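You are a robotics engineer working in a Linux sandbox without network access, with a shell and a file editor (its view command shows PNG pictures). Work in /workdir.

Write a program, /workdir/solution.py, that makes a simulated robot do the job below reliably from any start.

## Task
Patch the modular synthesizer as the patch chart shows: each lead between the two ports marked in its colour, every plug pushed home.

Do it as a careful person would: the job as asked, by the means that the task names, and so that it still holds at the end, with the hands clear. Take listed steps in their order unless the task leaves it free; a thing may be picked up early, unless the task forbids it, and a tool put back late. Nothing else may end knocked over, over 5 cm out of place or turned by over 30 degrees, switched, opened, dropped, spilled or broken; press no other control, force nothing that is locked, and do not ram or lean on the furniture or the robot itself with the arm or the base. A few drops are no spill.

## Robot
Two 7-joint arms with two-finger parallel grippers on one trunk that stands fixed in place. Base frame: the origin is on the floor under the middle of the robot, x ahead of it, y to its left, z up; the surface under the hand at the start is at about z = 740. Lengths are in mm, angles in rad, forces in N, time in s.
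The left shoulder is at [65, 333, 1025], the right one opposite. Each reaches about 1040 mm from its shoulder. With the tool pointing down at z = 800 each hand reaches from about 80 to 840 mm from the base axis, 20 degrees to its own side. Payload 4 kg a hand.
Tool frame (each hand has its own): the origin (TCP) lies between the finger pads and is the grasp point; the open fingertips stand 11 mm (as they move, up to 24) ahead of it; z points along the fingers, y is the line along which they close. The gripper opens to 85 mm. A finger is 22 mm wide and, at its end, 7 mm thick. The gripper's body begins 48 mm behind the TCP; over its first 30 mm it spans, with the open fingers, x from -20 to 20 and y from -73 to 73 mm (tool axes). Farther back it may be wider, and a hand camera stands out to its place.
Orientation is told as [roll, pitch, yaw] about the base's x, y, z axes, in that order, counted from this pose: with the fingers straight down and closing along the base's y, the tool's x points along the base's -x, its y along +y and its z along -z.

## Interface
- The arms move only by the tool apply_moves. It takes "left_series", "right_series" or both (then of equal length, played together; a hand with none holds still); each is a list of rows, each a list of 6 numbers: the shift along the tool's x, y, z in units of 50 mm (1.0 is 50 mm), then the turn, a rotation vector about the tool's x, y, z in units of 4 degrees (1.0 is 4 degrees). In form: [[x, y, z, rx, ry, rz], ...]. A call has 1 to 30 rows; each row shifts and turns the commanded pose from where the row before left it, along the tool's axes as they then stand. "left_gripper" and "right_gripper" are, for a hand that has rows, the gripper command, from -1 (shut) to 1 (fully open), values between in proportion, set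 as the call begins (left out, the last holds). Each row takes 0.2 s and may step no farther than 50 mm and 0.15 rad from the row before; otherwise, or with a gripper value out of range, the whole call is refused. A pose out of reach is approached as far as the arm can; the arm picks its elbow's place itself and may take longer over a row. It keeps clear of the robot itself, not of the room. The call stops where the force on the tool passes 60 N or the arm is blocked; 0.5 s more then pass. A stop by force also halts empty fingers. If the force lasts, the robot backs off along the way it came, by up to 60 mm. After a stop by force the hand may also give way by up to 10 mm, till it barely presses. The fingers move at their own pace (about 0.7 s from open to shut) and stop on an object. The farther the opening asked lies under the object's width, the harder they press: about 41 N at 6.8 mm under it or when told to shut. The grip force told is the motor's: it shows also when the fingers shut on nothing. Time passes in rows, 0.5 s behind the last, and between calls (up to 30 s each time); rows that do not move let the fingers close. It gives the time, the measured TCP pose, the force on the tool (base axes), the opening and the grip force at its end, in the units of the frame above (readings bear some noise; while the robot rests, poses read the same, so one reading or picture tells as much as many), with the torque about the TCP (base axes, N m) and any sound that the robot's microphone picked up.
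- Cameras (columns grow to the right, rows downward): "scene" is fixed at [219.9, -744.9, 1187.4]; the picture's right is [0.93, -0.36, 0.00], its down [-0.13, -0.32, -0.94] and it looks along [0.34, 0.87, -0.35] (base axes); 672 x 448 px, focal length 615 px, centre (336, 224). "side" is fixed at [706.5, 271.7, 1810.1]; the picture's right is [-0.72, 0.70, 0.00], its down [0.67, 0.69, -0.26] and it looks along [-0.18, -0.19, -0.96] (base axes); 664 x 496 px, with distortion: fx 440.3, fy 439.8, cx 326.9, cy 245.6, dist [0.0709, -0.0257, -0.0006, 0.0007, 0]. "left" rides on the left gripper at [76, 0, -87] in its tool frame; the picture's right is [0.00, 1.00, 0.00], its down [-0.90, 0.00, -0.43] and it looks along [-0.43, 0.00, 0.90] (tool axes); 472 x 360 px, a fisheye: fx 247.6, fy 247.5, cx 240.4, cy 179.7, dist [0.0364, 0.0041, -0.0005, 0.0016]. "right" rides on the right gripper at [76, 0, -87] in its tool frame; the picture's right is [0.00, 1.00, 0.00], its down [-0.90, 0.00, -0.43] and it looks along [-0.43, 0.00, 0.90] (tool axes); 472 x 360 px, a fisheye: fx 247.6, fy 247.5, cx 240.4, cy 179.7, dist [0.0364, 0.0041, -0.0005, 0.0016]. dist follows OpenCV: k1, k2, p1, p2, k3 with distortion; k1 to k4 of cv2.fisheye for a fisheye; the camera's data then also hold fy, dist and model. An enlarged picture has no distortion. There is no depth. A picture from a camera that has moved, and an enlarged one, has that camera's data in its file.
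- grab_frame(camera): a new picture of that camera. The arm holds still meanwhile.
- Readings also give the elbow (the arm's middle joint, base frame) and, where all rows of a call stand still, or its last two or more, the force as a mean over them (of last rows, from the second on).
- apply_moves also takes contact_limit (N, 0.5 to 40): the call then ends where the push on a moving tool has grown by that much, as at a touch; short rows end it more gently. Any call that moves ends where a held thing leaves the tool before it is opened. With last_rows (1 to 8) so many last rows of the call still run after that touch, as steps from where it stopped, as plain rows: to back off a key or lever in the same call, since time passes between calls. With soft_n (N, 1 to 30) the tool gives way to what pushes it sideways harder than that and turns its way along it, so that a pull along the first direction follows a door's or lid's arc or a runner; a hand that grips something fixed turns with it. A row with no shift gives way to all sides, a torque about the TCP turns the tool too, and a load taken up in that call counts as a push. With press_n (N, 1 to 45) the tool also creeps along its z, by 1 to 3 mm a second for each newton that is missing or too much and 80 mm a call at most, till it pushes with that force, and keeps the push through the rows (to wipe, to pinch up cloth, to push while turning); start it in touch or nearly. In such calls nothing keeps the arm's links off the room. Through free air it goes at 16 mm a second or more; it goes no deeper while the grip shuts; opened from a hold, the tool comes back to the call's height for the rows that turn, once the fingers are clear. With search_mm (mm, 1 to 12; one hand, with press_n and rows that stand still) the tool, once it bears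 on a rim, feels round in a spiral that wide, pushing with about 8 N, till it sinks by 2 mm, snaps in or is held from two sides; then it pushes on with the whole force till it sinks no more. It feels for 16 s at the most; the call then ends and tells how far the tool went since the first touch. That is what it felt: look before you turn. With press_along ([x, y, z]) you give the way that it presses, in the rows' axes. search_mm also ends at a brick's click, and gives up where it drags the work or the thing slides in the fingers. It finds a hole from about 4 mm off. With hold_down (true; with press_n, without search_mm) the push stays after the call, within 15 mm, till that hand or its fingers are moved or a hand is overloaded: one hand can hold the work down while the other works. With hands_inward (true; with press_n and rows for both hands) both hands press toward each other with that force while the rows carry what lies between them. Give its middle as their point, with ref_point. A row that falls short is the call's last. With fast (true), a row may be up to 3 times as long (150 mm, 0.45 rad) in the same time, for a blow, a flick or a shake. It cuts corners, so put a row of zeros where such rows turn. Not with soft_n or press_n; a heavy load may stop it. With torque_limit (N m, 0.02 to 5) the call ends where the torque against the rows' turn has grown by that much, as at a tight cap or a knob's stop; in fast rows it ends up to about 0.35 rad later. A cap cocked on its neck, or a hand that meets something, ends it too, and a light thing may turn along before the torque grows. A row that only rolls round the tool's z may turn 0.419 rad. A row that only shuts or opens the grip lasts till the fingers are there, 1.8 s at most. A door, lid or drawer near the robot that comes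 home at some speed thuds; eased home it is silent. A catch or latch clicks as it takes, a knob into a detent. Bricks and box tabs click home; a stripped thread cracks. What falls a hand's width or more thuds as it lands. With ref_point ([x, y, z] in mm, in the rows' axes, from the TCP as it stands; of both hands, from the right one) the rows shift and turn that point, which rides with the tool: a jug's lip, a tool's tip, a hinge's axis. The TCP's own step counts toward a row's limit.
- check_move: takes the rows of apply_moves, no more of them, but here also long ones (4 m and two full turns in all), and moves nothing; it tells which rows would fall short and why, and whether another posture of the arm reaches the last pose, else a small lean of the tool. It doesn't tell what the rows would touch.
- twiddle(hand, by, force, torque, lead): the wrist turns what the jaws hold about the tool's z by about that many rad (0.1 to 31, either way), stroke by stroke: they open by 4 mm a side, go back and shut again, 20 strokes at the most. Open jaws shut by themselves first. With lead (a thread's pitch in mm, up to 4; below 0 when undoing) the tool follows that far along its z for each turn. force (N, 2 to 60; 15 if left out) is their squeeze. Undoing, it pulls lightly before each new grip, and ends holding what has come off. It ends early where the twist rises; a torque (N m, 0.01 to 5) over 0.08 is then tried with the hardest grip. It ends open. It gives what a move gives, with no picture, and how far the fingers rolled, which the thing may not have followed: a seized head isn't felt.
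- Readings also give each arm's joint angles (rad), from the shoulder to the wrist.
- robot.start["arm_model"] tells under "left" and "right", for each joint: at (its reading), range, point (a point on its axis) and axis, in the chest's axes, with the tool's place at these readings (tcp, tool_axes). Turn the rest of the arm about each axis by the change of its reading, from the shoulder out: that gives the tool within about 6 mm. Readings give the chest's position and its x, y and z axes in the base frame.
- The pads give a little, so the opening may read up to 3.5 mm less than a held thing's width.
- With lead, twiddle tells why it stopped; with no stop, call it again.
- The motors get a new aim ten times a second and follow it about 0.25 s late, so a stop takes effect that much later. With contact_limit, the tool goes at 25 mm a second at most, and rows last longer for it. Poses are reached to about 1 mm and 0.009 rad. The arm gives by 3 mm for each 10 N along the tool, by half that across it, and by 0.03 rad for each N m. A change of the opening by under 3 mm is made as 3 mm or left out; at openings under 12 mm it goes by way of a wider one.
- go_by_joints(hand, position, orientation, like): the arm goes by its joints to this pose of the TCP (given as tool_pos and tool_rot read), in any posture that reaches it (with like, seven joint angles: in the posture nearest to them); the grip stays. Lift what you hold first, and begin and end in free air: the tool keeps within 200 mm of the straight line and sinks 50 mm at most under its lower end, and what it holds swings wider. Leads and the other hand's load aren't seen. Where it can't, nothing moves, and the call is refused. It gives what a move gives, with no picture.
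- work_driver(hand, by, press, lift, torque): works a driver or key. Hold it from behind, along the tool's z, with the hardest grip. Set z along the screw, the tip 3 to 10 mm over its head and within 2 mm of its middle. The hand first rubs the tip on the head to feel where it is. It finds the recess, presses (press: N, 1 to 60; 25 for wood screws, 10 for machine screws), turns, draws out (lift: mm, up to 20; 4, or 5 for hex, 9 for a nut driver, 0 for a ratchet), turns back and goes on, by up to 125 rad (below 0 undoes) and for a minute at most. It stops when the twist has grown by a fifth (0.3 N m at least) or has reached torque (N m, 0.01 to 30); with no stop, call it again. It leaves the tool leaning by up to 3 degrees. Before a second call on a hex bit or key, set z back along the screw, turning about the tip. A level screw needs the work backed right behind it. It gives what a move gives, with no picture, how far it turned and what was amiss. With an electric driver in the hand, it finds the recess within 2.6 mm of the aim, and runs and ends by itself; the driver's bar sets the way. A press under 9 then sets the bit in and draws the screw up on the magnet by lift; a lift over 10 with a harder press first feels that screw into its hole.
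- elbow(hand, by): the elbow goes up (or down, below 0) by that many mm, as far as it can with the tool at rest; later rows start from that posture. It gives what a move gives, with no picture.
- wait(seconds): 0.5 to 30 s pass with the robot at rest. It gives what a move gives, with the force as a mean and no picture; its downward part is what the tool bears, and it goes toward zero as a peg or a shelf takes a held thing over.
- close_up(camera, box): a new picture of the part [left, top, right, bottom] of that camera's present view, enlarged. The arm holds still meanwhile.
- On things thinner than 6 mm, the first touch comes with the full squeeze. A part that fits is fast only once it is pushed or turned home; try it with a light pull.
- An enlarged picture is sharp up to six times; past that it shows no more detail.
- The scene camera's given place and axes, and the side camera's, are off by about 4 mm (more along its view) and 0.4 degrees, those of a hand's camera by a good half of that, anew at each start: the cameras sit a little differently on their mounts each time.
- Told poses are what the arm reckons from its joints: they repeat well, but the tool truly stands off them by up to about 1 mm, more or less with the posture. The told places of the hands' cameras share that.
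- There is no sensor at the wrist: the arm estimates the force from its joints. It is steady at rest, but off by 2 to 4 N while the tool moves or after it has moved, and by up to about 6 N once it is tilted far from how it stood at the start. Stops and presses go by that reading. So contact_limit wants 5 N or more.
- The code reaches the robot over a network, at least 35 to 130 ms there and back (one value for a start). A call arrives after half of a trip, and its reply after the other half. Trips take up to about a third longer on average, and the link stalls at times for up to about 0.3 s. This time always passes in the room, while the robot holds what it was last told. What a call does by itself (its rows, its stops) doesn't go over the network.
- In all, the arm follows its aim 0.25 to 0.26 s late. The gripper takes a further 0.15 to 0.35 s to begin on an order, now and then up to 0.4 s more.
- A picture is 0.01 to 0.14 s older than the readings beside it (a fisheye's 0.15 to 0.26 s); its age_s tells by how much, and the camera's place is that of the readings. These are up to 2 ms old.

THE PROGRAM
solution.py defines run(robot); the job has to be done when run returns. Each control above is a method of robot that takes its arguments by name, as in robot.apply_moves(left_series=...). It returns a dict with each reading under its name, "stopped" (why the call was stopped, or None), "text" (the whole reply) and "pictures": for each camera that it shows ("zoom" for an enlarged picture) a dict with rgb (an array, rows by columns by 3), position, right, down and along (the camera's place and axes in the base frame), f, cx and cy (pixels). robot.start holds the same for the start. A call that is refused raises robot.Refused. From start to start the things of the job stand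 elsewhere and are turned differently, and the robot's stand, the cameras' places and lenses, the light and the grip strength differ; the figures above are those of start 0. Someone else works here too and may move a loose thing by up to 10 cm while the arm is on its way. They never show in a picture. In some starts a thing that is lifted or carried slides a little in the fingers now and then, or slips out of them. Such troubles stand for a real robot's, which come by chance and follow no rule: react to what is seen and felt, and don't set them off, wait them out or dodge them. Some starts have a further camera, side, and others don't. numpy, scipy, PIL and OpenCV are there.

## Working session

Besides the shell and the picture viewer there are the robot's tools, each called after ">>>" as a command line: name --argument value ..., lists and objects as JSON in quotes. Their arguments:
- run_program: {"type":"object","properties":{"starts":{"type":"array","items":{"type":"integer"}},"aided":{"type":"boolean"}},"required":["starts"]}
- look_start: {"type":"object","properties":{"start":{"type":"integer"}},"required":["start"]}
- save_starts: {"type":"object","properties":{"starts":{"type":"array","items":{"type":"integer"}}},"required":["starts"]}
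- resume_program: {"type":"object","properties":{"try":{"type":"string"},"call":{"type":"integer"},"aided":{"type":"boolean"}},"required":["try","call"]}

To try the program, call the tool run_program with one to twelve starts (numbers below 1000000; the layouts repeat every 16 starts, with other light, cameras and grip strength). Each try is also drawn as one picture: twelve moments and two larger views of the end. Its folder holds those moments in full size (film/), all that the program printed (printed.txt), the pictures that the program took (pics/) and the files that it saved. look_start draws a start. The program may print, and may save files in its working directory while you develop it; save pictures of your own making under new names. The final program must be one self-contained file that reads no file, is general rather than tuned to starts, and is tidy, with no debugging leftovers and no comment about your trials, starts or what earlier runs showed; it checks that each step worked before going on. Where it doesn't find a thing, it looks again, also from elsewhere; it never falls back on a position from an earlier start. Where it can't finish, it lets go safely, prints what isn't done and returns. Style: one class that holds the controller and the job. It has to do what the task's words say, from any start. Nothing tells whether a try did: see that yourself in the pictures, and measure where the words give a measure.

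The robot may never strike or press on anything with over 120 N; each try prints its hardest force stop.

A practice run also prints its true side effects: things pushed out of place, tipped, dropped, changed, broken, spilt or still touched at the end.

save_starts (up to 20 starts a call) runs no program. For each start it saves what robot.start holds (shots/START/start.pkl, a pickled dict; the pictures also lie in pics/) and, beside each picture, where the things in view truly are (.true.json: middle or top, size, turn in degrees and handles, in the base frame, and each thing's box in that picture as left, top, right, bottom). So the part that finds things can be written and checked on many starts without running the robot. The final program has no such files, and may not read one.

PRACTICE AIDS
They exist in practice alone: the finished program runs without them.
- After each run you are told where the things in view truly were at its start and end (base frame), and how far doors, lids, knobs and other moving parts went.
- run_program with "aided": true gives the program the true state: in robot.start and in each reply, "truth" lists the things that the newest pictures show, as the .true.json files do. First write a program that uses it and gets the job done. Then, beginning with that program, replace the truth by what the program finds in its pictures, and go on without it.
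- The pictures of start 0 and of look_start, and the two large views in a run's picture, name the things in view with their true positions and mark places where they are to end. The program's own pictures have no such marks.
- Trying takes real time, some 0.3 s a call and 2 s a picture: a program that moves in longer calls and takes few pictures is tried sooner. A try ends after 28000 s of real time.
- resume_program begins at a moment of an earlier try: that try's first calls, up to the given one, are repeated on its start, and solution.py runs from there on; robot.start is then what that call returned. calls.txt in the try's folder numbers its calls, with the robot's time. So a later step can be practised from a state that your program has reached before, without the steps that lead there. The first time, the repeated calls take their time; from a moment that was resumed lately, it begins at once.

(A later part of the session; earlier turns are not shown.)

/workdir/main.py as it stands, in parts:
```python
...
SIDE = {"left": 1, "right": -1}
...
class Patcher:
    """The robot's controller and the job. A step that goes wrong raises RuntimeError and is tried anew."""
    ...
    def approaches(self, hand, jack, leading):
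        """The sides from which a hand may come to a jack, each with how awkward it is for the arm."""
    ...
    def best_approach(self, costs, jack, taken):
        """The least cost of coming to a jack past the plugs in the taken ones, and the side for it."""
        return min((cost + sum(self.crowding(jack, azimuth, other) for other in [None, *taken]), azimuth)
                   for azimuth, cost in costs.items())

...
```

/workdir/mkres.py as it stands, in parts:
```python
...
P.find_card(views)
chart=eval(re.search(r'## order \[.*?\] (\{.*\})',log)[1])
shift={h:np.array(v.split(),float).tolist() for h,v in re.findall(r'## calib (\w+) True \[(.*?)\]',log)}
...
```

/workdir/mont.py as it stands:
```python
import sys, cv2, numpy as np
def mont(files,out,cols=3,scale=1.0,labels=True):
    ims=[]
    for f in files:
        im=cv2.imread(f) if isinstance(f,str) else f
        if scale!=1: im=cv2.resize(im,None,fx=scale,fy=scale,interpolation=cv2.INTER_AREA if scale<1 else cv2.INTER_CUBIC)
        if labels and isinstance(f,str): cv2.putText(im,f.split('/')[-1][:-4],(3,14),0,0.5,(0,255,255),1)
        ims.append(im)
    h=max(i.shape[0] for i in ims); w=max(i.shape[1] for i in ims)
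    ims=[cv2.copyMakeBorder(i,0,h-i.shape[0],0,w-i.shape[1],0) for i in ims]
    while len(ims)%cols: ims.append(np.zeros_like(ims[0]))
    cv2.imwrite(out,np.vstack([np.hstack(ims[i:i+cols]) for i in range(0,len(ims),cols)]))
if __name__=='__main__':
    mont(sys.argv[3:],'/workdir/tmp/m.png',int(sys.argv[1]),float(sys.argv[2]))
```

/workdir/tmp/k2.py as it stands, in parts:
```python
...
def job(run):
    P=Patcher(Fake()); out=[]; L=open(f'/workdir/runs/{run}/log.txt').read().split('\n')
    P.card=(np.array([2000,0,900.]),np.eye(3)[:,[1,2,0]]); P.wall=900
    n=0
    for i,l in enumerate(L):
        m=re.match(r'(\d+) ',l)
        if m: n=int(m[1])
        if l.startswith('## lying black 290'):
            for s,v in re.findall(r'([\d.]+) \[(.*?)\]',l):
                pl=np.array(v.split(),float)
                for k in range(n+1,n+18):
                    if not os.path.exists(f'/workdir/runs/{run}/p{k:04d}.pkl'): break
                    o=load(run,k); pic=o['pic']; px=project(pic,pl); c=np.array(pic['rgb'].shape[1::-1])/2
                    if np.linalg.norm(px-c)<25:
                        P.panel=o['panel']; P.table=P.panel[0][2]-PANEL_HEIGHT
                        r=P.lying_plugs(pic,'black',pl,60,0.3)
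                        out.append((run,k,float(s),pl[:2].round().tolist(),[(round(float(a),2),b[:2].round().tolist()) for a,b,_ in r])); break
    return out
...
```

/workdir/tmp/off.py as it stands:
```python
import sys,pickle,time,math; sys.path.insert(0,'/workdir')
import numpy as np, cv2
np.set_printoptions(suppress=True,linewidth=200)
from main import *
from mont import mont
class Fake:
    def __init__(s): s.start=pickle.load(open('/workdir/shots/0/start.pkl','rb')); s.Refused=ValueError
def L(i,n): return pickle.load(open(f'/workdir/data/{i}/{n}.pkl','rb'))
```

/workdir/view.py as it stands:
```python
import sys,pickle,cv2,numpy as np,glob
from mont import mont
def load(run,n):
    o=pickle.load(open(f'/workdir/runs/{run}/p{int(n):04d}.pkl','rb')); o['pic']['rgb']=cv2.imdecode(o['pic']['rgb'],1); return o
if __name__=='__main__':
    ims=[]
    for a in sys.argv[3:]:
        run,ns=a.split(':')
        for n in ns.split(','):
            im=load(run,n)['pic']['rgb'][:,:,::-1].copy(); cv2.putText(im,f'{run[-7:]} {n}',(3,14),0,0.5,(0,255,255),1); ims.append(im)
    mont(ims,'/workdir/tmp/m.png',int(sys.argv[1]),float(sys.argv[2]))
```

View /workdir/tmp/m.png

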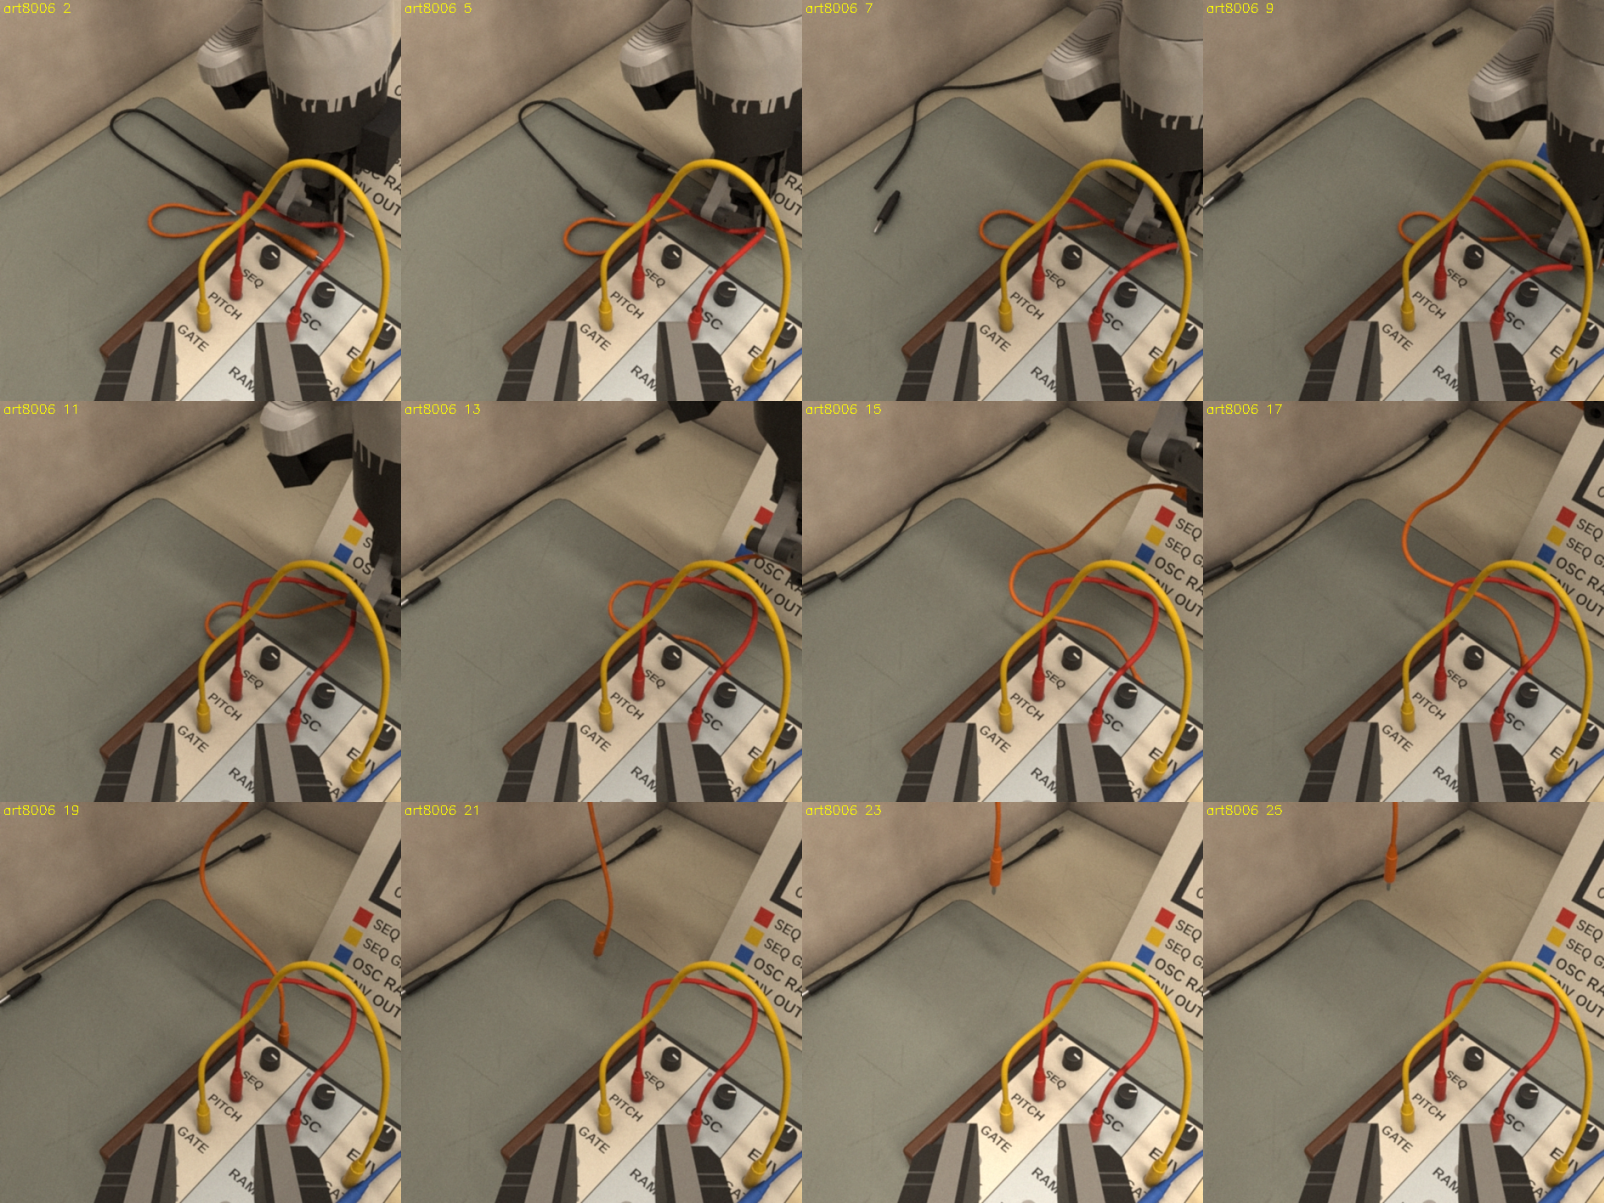

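```bash
cd /workdir/tmp; cat > ordc.py <<'E'
from off import *
from view import load
import re,glob
run='049_start8006'; log=open(f'/workdir/runs/{run}/log.txt').read()
P=Patcher(Fake()); P.panel=load(run,24)['panel']; P.wall=499.7
chart=eval(re.search(r'## order \[.*?\] (\{.*\})',log)[1])
sides={jack:P.approaches(hand,jack,hand=='left') for pair in chart.values() for hand,jack in zip(SIDE,pair)}
@functools.lru_cache(None)
def step(done,c):
    taken=[j for k in done for j in chart[k]]; a,b=chart[c]
    return P.best_approach(sides[a],a,taken),P.best_approach(sides[b],b,taken+[a])
R=[]
for o in itertools.permutations(chart):
    s=[step(frozenset(o[:i]),c) for i,c in enumerate(o)]
    R.append((sum(a[0]+b[0] for a,b in s),o,s))
R.sort(key=lambda r:r[0])
def show(r): print(round(r[0]),' '.join(f"{c}({a[0]:.0f}@{a[1]},{b[0]:.0f}@{b[1]})" for c,(a,b) in zip(r[1],r[2])))
for r in R[:4]: show(r)
for a,b in (('black','orange'),('green','purple'),('green','yellow'),('orange','blue'),('blue','red'),('purple','yellow')):
    print(a,'before',b); [show(r) for r in [r for r in R if r[1].index(a)<r[1].index(b)][:2]]
E
python3 ordc.py
```

```text
773 red(0@-10,0@10) yellow(0@-10,0@10) blue(2@0,0@10) purple(0@-10,0@10) orange(0@-10,538@35) green(35@-10,35@10) black(2@0,161@85)
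806 red(0@-10,0@10) blue(0@-10,0@10) yellow(0@-10,35@10) purple(0@-10,0@10) orange(0@-10,538@35) green(35@-10,35@10) black(2@0,161@85)
879 red(0@-10,0@10) yellow(0@-10,0@10) blue(2@0,0@10) green(2@0,0@10) purple(2@0,0@10) orange(0@-10,710@100) black(2@0,161@85)
879 red(0@-10,0@10) yellow(0@-10,0@10) blue(2@0,0@10) purple(0@-10,0@10) green(2@0,2@0) orange(0@-10,710@100) black(2@0,161@85)
black before orange
1459 red(0@-10,0@10) yellow(0@-10,0@10) blue(2@0,0@10) green(2@0,0@10) black(0@-10,11@30) purple(35@-10,2@15) orange(0@-10,1407@100)
1492 red(0@-10,0@10) blue(0@-10,0@10) yellow(0@-10,35@10) green(2@0,0@10) black(0@-10,11@30) purple(35@-10,2@15) orange(0@-10,1407@100)
green before purple
879 red(0@-10,0@10) yellow(0@-10,0@10) blue(2@0,0@10) green(2@0,0@10) purple(2@0,0@10) orange(0@-10,710@100) black(2@0,161@85)
912 red(0@-10,0@10) blue(0@-10,0@10) yellow(0@-10,35@10) green(2@0,0@10) purple(2@0,0@10) orange(0@-10,710@100) black(2@0,161@85)
green before yellow
1653 red(0@-10,0@10) green(0@-10,0@10) yellow(0@-10,447@100) blue(2@0,329@0) purple(2@0,0@10) orange(0@-10,710@100) black(2@0,161@85)
1697 green(0@-10,0@10) red(0@-10,43@-10) yellow(0@-10,447@100) blue(2@0,329@0) purple(2@0,0@10) orange(0@-10,710@100) black(2@0,161@85)
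orange before blue
1602 red(0@-10,0@10) yellow(0@-10,0@10) orange(0@-10,11@30) blue(2@0,685@5) purple(671@-40,0@10) green(35@-10,35@10) black(2@0,161@85)
1652 red(0@-10,0@10) yellow(0@-10,0@10) orange(0@-10,11@30) blue(2@0,685@5) green(35@-10,2@15) black(2@0,11@30) purple(902@-20,2@15)
blue before red
1399 blue(0@-10,0@10) red(2@-15,592@60) yellow(0@-10,35@10) purple(0@-10,0@10) orange(0@-10,538@35) green(35@-10,35@10) black(2@0,161@85)
1505 blue(0@-10,0@10) red(2@-15,592@60) yellow(0@-10,35@10) green(2@0,0@10) purple(2@0,0@10) orange(0@-10,710@100) black(2@0,161@85)
purple before yellow
1100 red(0@-10,0@10) blue(0@-10,0@10) purple(0@-10,0@10) yellow(0@-10,329@0) orange(0@-10,538@35) green(35@-10,35@10) black(2@0,161@85)
1206 red(0@-10,0@10) blue(0@-10,0@10) purple(0@-10,0@10) yellow(0@-10,329@0) green(2@0,2@0) orange(0@-10,710@100) black(2@0,161@85)
```

```bash
cd /workdir && sed -n 1,420p main.py
```

```text
"""Patch a modular synthesizer as its chart shows.

A plug that lies on the table can only be taken from above, across its barrel, and cannot be pushed
home in that grip. So one hand lifts a lead by one plug, the other hand takes the plug that dangles,
tip down, and the first hand lets go and takes its own plug anew in the same way. Then each hand
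finds its jack with its own camera and presses its plug home. Lengths are in mm, angles in degrees.
"""
import collections
import functools
import itertools
import math

import cv2
import numpy as np
from scipy.ndimage import map_coordinates, minimum_filter1d
from scipy.optimize import least_squares
from scipy.spatial.transform import Rotation

UP = np.array([0.0, 0.0, 1.0])
SIDE = {"left": 1, "right": -1}
OTHER = {"left": "right", "right": "left"}
TOOL_AT_ZERO = np.diag([-1.0, 1.0, -1.0])

# Hue and its tolerance for each colour of lead; black is told by its darkness.
HUES = {"red": (-2, 12), "orange": (22, 11), "yellow": (47, 13), "green": (133, 35),
        "blue": (224, 22), "purple": (276, 26)}

# The panel, in its own axes: to the right, away from the robot, up. A jack is (column, row from the far side).
JACKS = {(c, r): np.array([(c - 2.5) * 48, (1 - r) * 33, 0.0]) for c in range(6) for r in range(3)}
KNOBS = np.array([[(c - 2.5) * 48, 73.0, 18.0] for c in range(6)])
FIELD = (-144.0, 144.0, -53.5, 87.5)
CASE = (-161.0, 161.0, -59.5, 93.5)
CARD = (-170.0, 170.0, -135.0, 120.0)
TABLE_GUESS, PANEL_HEIGHT = 740.0, 49.3
MAP_SCALE = 0.6

# A plug's place is the middle of its barrel, its axis points to the tip.
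BARREL_RADIUS, CABLE_RADIUS, PIN, SEATED = 4.5, 1.8, 14.0, 12.8
SLOPE = 36.0
PLUG_IN_TOOL = np.array([-6.2, 0.0, 20.4])
PIN_IN_TOOL = PLUG_IN_TOOL + 20 * np.array([-math.cos(math.radians(SLOPE)), 0.0, math.sin(math.radians(SLOPE))])

# How far the arm gives along the tool's axes for each newton on a plug that it holds.
GIVE = np.array([0.7, 0.7, 0.3])

# The gripper as boxes in the tool frame (low corner, high corner), and the arm's reach to its wrist.
GRIPPER = np.array([[[-11, -22, -14], [11, 22, 24]], [[-20, -42, -48], [20, 42, -14]],
                    [[-22, -66, -80], [22, 66, -48]], [[-54, -50, -170], [54, 50, -80]],
                    [[54, -22, -170], [98, 22, -80]]], float)
GRIPPER_CORNERS = np.array([corner for box in GRIPPER for corner in itertools.product(*box.T)])
WRIST_BACK, WRIST_NEAR, WRIST_FAR = 310.0, 262.0, 712.0

# A wall stands on the left: how near to the panel's middle till it is measured, and the wrist's room from it.
WALL_GUESS, WRIST_ROOM = 385.0, 95.0

# Where a plug dangles while it changes hands: over the free table before the synthesizer.
HANDOVER = np.array([400.0, 0.0, 865.0])

# A way to take a lying lead: whether it is barred, its cost, the plug (place, axis), where the fingers shut, the
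# tool's pose, and how far behind the plug that is. The cable is held less firmly, so a grasp on it costs more;
# from farther behind the plug than NEAR_PLUG it only serves to drag the lead to a better place.
Grasp = collections.namedtuple("Grasp", "barred cost plug place pose behind")
NEAR_PLUG = 100.0


def unit(v):
    v = np.asarray(v, float)
    return v / np.linalg.norm(v, axis=-1, keepdims=True)


def heading(azimuth):
    return np.array([math.cos(math.radians(azimuth)), math.sin(math.radians(azimuth)), 0.0])


def turn(axis, angle):
    return Rotation.from_rotvec(unit(axis) * math.radians(angle)).as_matrix()


def pointing(azimuth, slope):
    """Tool axes for fingers that point this way and this far below level, with the camera on top."""
    s, c = math.sin(math.radians(slope)), math.cos(math.radians(slope))
    z, x = c * heading(azimuth) - s * UP, s * heading(azimuth) + c * UP
    return np.column_stack([x, np.cross(z, x), z])


def from_above(axis):
    """Tool axes to take a lying plug across its barrel, with the camera over the cable."""
    return pointing(math.degrees(math.atan2(-axis[1], -axis[0])), 90)


def between(start, end, fraction):
    """The pose (place, axes) at this fraction of the straight way from one pose to another."""
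    rotation = Rotation.from_matrix(start[1].T @ end[1]).as_rotvec()
    return start[0] + fraction * np.subtract(end[0], start[0]), start[1] @ cv2.Rodrigues(rotation * fraction)[0]


def apart(one, other):
    """The distance and the angle between two poses."""
    return np.linalg.norm(np.subtract(one[0], other[0])), math.degrees(Rotation.from_matrix(one[1].T @ other[1]).magnitude())


def around(place, reach):
    """The corners of a box that reaches this far to either side of a place."""
    return place + np.array(list(itertools.product((-1, 1), repeat=3))) * reach


def hides(plate, extent, eye, places):
    """Which places a flat plate (origin, axes) of this extent hides from an eye."""
    eye, places = ((points - plate[0]) @ np.linalg.inv(plate[1]).T for points in (eye, places))
    u, v, _ = (eye + (places - eye) * eye[2] / (eye[2] - places[:, 2:])).T
    return (eye[2] * places[:, 2] < 0) & (u > extent[0] - 4) & (u < extent[1] + 4) & (v > extent[2] - 4) & (v < extent[3] + 4)


def gripper_gap(points):
    """How far points of the tool frame lie outside the gripper; below 0 they are inside it."""
    beyond = np.maximum(GRIPPER[:, 0] - points[..., None, :], points[..., None, :] - GRIPPER[:, 1])
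    return (np.linalg.norm(np.maximum(beyond, 0), axis=-1) + np.minimum(beyond.max(-1), 0)).min(-1)


def project(picture, points):
    """The pixels (column, row) at which a picture shows points of the base frame."""
    d = np.asarray(points, float) - picture["position"]
    x, y, z = d @ picture["right"], d @ picture["down"], d @ picture["along"]
    if picture.get("model") == "fisheye":
        r = np.hypot(x, y) + 1e-9
        t = np.arctan2(r, z)
        gain = t * np.polyval([*picture["dist"][::-1], 1.0], t * t) / r
    else:
        gain = 1.0 / np.maximum(z, 1.0)
    return np.stack([picture["f"] * x * gain + picture["cx"],
                     picture.get("fy", picture["f"]) * y * gain + picture["cy"]], -1)


def sample(image, pixels):
    return map_coordinates(image, [pixels[..., 1], pixels[..., 0]], order=1, cval=0.0)


def plane_grid(origin, axes, extent, scale):
    """Points of a plane, laid out as a picture of it from above."""
    u, v = np.meshgrid(np.arange(extent[0], extent[1] + 1e-6, scale), np.arange(extent[3], extent[2] - 1e-6, -scale))
    return origin + u[..., None] * axes[:, 0] + v[..., None] * axes[:, 1]


def rectify(picture, grid):
    pixels = project(picture, grid).astype(np.float32)
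    return cv2.remap(picture["rgb"], pixels[..., 0], pixels[..., 1], cv2.INTER_LINEAR).astype(np.float32)


def balanced_hsv(rgb):
    """Hue, saturation and value, with the picture's colour cast taken out."""
    rgb = cv2.GaussianBlur(rgb.astype(np.float32), (0, 0), 0.7) + 1
    grey = rgb.mean(2, keepdims=True)
    cast = np.median((rgb / grey)[grey[..., 0] >= np.percentile(grey, 40)], axis=0)
    return cv2.split(cv2.cvtColor((rgb / cast).astype(np.float32), cv2.COLOR_RGB2HSV))


def surround(image, size):
    """The brightness that would be there without the dark marks narrower than size pixels."""
    return cv2.morphologyEx(image, cv2.MORPH_CLOSE, np.ones((int(size) | 1,) * 2, np.uint8)) + 1


def peak(scores):
    """The highest score and its place (column, row), to a fraction of a pixel."""
    _, best, _, (x, y) = cv2.minMaxLoc(scores)
    place = np.array([x, y], float)
    for k, (line, i) in enumerate(((scores[y], x), (scores[:, x], y))):
        if 0 < i < len(line) - 1:
            place[k] += 0.5 * (line[i + 1] - line[i - 1]) / (2 * line[i] - line[i - 1] - line[i + 1] + 1e-12)
    return best, place


class Patcher:
    """The robot's controller and the job. A step that goes wrong raises RuntimeError and is tried anew."""

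    def __init__(self, robot):
        self.robot = robot
        self.state = robot.start
        self.arms = robot.start["arm_model"]
        self.chest = np.array(robot.start["chest position"], float)
        self.lens = {hand: (robot.start["pictures"][hand], self.pose(hand)) for hand in SIDE}
        self.camera_shift = {hand: np.zeros(3) for hand in SIDE}
        self.hold = {hand: None for hand in SIDE}
        self.behind = {hand: 0.0 for hand in SIDE}
        self.way_out = {hand: [] for hand in SIDE}
        self.panel = self.panel_map = self.table = self.wall = self.card = self.chart = None
        self.sighted = {}
        self.missed = []
        self.seated = {}
        self.proud = {}
        self.failures = 0
        self.random = np.random.default_rng(0)

    # ------------------------------------------------------------------ arms

    def pose(self, hand):
        axes = Rotation.from_euler("xyz", self.state[hand + "_tool_rot"]).as_matrix() @ TOOL_AT_ZERO
        return np.array(self.state[hand + "_tool_pos"], float), axes

    def call(self, control, **arguments):
        """Use a control, keep its readings, and notice a plug that has left the fingers."""
        self.state = reply = getattr(self.robot, control)(**arguments)
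        if reply["stopped"] and any(self.hold.values()):
            self.state = self.robot.wait(seconds=0.8)
        for hand in SIDE:
            if self.hold[hand] and self.state[hand + "_width"] < 0.4:
                self.hold[hand] = None
                raise RuntimeError(f"the lead slipped out of the {hand} hand")
            if self.hold[hand] == "upright" and not self.on_barrel(hand):
                self.hold[hand] = "askew"
                raise RuntimeError(f"the plug slid in the {hand} hand")
        return reply

    def on_barrel(self, hand):
        return 7.5 < self.state[hand + "_width"] < 10.5

    def shoulder(self, hand):
        return self.chest + self.arms[hand]["point"][1]

    def wrist_offset(self, hand, place, axes):
        return place - WRIST_BACK * axes[:, 2] - self.shoulder(hand)

    def clear_of_shoulder(self, hand, place, axes):
        """The place, raised if the arm cannot fold far enough for it."""
        offset = self.wrist_offset(hand, place, axes)
        if np.linalg.norm(offset) >= WRIST_NEAR:
            return place
        return place + UP * (math.sqrt(WRIST_NEAR ** 2 - offset[:2] @ offset[:2]) - offset[2])

    def within_reach(self, hand, place, axes):
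        """The tool axes, leant toward the shoulder as far as needed to reach the place."""
        hinge = np.cross(place - self.shoulder(hand), UP)
        for lean in range(0, 46, 2):
            leant = turn(hinge, lean) @ axes
            if np.linalg.norm(self.wrist_offset(hand, place, leant)) <= WRIST_FAR:
                break
        return leant

    def forward(self, hand, angles):
        """The tool's place and axes and each joint's point and axis at these joint angles."""
        arm = self.arms[hand]
        axes, shift, points, directions = np.eye(3), self.chest, [], []
        for point, axis, change in zip(np.array(arm["point"]), unit(arm["axis"]), angles - np.array(arm["at"])):
            points.append(axes @ point + shift)
            directions.append(axes @ axis)
            axes = axes @ cv2.Rodrigues(axis * change)[0]
            shift = points[-1] - axes @ point
        return axes @ arm["tcp"] + shift, axes @ np.array(arm["tool_axes"]).T, np.array(points), np.array(directions)

    def posture(self, hand, place, axes, same_wrist):
        """Joint angles for a pose, with the elbow up and a little inward, and the wrist bent upward or as it is now."""
        angles = np.array([0.3, 0.6, 0.3, 1.8, 1.5, -0.8, 0.0])
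        for _ in range(100):
            tool, tool_axes, points, directions = self.forward(hand, angles)
            line = unit(points[5] - points[1]) * SIDE[hand]
            up, elbow = unit(UP - line * line[2]), points[3] - points[1]
            lean = unit(elbow) @ unit((points[5] - points[1]) * [1, 1, 0])
            swivel = max(np.interp(-axes[2, 2], [0.7, 0.95], [10, 25]), np.interp(lean, [0.1, 0.45], [28, 10]))
            error = np.r_[(place - tool) / 300, Rotation.from_matrix(axes @ tool_axes.T).as_rotvec(),
                          math.radians(swivel) - math.atan2(elbow @ np.cross(line, up), elbow @ up)]
            if abs(error).max() < 1e-3:
                break
            jacobian = np.vstack([np.cross(directions, tool - points).T / 300, directions.T,
                                  np.r_[directions[:3] @ line, np.zeros(4)]])
            step = jacobian.T @ np.linalg.solve(jacobian @ jacobian.T + 1e-3 * np.eye(7), error)
            angles += step * min(1.0, 0.4 / abs(step).max())
        wrist = np.sign(self.state[hand + "_joint angles"][5]) if same_wrist else -1
        for middle, sign in ((1, 1), (3, 1), (5, wrist)):
            if angles[middle] * sign < 0:
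                angles[middle - 1:middle + 2] += math.pi, -2 * angles[middle], math.pi
        return (angles + math.pi) % (2 * math.pi) - math.pi

    def swing(self, hand, place, axes, same_wrist=False):
        """Go to a pose by the joints, which also sets the arm's posture; by rows if there is no such way."""
        place = self.clear_of_shoulder(hand, np.asarray(place, float), axes)
        orientation = Rotation.from_matrix(axes @ TOOL_AT_ZERO).as_euler("xyz").tolist()
        for like in (self.posture(hand, place, axes, same_wrist).tolist(), list(self.state[hand + "_joint angles"])):
            try:
                reply = self.call("go_by_joints", hand=hand, position=place.tolist(), orientation=orientation, like=like)
            except self.robot.Refused:
                continue
            if reply["stopped"]:
                raise RuntimeError(f"the {hand} arm was stopped: {reply['stopped']}")
            return
        self.play(self.rows({hand: (place, axes)}, 30))
        if not self.is_at(hand, place, axes):
            raise RuntimeError(f"the {hand} arm found no way")

    def is_at(self, hand, place, axes):
        distance, angle = apart(self.pose(hand), (self.clear_of_shoulder(hand, place, axes), axes))
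        return distance < 12 and angle < 6

    def glide(self, targets):
        """Take one hand, or both by turns, along a straight way in short swings, so that no elbow strays."""
        starts = {hand: self.pose(hand) for hand in targets}
        distance, angle = np.max([apart(starts[hand], targets[hand]) for hand in targets], axis=0)
        count = math.ceil(max(distance / (75 if len(targets) == 2 else 200), angle / 45))
        leeway = np.clip(0.1 * distance + 0.4 * angle, 6, 30)
        done = 0.0
        while max(distance, angle) > 2 and done < 0.999:
            for shorter in (1, 0.7, 0.5, 0.35, 0.25):
                fraction = min(1.0, done + shorter / count)
                poses = {hand: between(starts[hand], targets[hand], fraction) for hand in targets}
                if all(self.straying(hand, *pose) < leeway for hand, pose in poses.items()):
                    break
            for hand in sorted(poses, key=lambda each: -apart(poses[each], self.pose(OTHER[each]))[0]):
                self.swing(hand, *poses[hand], same_wrist=True)
            done = fraction

    def straying(self, hand, place, axes):
        """How far the tool would leave the straight line half way through a swing to this pose."""
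        place = self.clear_of_shoulder(hand, place, axes)
        halfway = (self.posture(hand, place, axes, True) + self.state[hand + "_joint angles"]) / 2
        return np.linalg.norm(self.forward(hand, halfway)[0] - (place + self.pose(hand)[0]) / 2)

    def rows(self, targets, step):
        """Rows that ease each hand along a straight way to its target, round the shoulder if need be."""
        def count(starts, ends, spare):
            distance, angle = np.max([apart(starts[hand], ends[hand]) for hand in targets], axis=0)
            return max(1, math.ceil(spare * max(distance / step, angle / 8)))

        starts = before = {hand: self.pose(hand) for hand in targets}
        series = {hand: [] for hand in targets}
        for even in np.linspace(0, 1, count(starts, targets, 1.3) + 1)[1:]:
            eased = 0.5 * even + 0.25 * (1 - math.cos(math.pi * even))
            poses = {hand: between(starts[hand], targets[hand], eased) for hand in targets}
            poses = {hand: (self.clear_of_shoulder(hand, *pose), pose[1]) for hand, pose in poses.items()}
            parts = np.linspace(0, 1, count(before, poses, 1) + 1)
            for hand in targets:
                way = [between(before[hand], poses[hand], part) for part in parts]
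                series[hand] += [[*(a.T @ (q - p) / 50), *(Rotation.from_matrix(a.T @ b).as_rotvec(degrees=True) / 4)]
                                 for (p, a), (q, b) in zip(way, way[1:])]
            before = poses
        return series

    def play(self, series, opening=None):
        """Play rows for one or both hands, in as many calls as it takes."""
        for first in range(0, len(next(iter(series.values()))), 29):
            arguments = {hand + "_series": rows[first:first + 29] + [[0.0] * 6] for hand, rows in series.items()}
            if opening is not None:
                arguments.update({hand + "_gripper": opening / 42.5 - 1 for hand in series})
            stopped = self.call("apply_moves", **arguments)["stopped"]
            if stopped:
                raise RuntimeError(f"a move was stopped: {stopped}")

    def move_together(self, targets, step=45.0, opening=None):
        """Move one or both hands by rows; where an arm falls short, it goes the rest of the way by its joints,
        unless it would have to swing round close to the table."""
        targets = {hand: (np.asarray(place, float), axes) for hand, (place, axes) in targets.items()}
        self.play(self.rows(targets, step), opening)
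        for hand, target in targets.items():
            if not self.is_at(hand, *target):
                change = abs(self.posture(hand, *target, True) - self.state[hand + "_joint angles"]).max()
                if change > 1.5 and self.pose(hand)[0][2] < TABLE_GUESS + 105:
                    raise RuntimeError(f"the {hand} arm fell short")
                self.swing(hand, *target, same_wrist=True)

    def move(self, hand, place, axes=None, step=45.0, opening=None):
        self.move_together({hand: (place, self.pose(hand)[1] if axes is None else axes)}, step, opening)

    def grip(self, hand, opening):
        """Open or shut the fingers, and wait till they are there or press on something."""
        self.hold[hand] = None
        self.call("apply_moves", **{hand + "_series": [[0.0] * 6], hand + "_gripper": opening / 42.5 - 1})
        if abs(self.state[hand + "_width"] - opening) > 3 and self.state[hand + "_grasp_force"] < 10:
            self.call("wait", seconds=0.8)

    def take(self, hand, hold, what, behind=0.0):
        """Shut the fingers on a plug's barrel, or on the cable this far behind it, or else open them again."""
        opening = self.state[hand + "_width"]
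        self.grip(hand, 0)
        widest = 6.0 if behind <= NEAR_PLUG else 12.0
        if not (1.5 < self.state[hand + "_width"] < widest if behind else self.on_barrel(hand)):
            self.grip(hand, opening)
            raise RuntimeError(f"{what} was missed")
        self.hold[hand], self.behind[hand] = hold, behind

    def feel(self, hand, direction, distance, step=1.5):
        """Move a hand this way in short steps till it touches; tells whether it did."""
        start, axes = self.pose(hand)
        for _ in range(8):
            before = (self.pose(hand)[0] - start) @ direction
            count = min(30, round((distance - before) / step))
            if count < 1:
                return False
            self.call("apply_moves", **{hand + "_series": [[*(axes.T @ direction * step / 50), 0, 0, 0]] * count},
                      contact_limit=6)
            if (self.pose(hand)[0] - start) @ direction < before + 0.7 * step:
                return True
        return True

    def touch_down(self, hand, ease):
        """Lower a hand till it touches, and ease it off again; gives the fingertips' height over the table."""
        axes = self.pose(hand)[1]
        lowest = self.table + abs(axes[2]) @ [11, self.state[hand + "_width"] / 2 + 7, 24]
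        if not self.feel(hand, -UP, self.pose(hand)[0][2] - lowest - 10, step=4):
            self.feel(hand, -UP, 25)
        height = self.pose(hand)[0][2] - lowest
        self.move(hand, self.pose(hand)[0] + (ease if height < 2.5 else 0.3) * UP, axes)
        return height

    def back_out(self, hand):
        """Leave the synthesizer or the table by the way that the hand came."""
        while self.way_out[hand]:
            self.move(hand, *self.way_out[hand].pop(), step=25)

    def points_down(self, hand):
        return self.pose(hand)[1][2, 2] < -0.85

    def parked(self, hand):
        """The pose of a hand that is out of the way: up and to its own side."""
        y = self.wall - WRIST_ROOM - 85 if hand == "left" else -265.0
        return np.array([450.0, y, 1070.0]), pointing(-80 * SIDE[hand], 80)

    def wayside(self, hand, place):
        """A pose between a place and the parked one, so that the hand turns and tilts one after the other."""
        middle = (place + self.parked(hand)[0]) / 2
        room = (self.wall - WRIST_ROOM - 25 - middle[1]) / 250 if hand == "left" else 1.0
        return middle, pointing(-SIDE[hand] * math.degrees(math.asin(np.clip(room, 0, 0.85))), SLOPE)

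    def park(self, hand):
```

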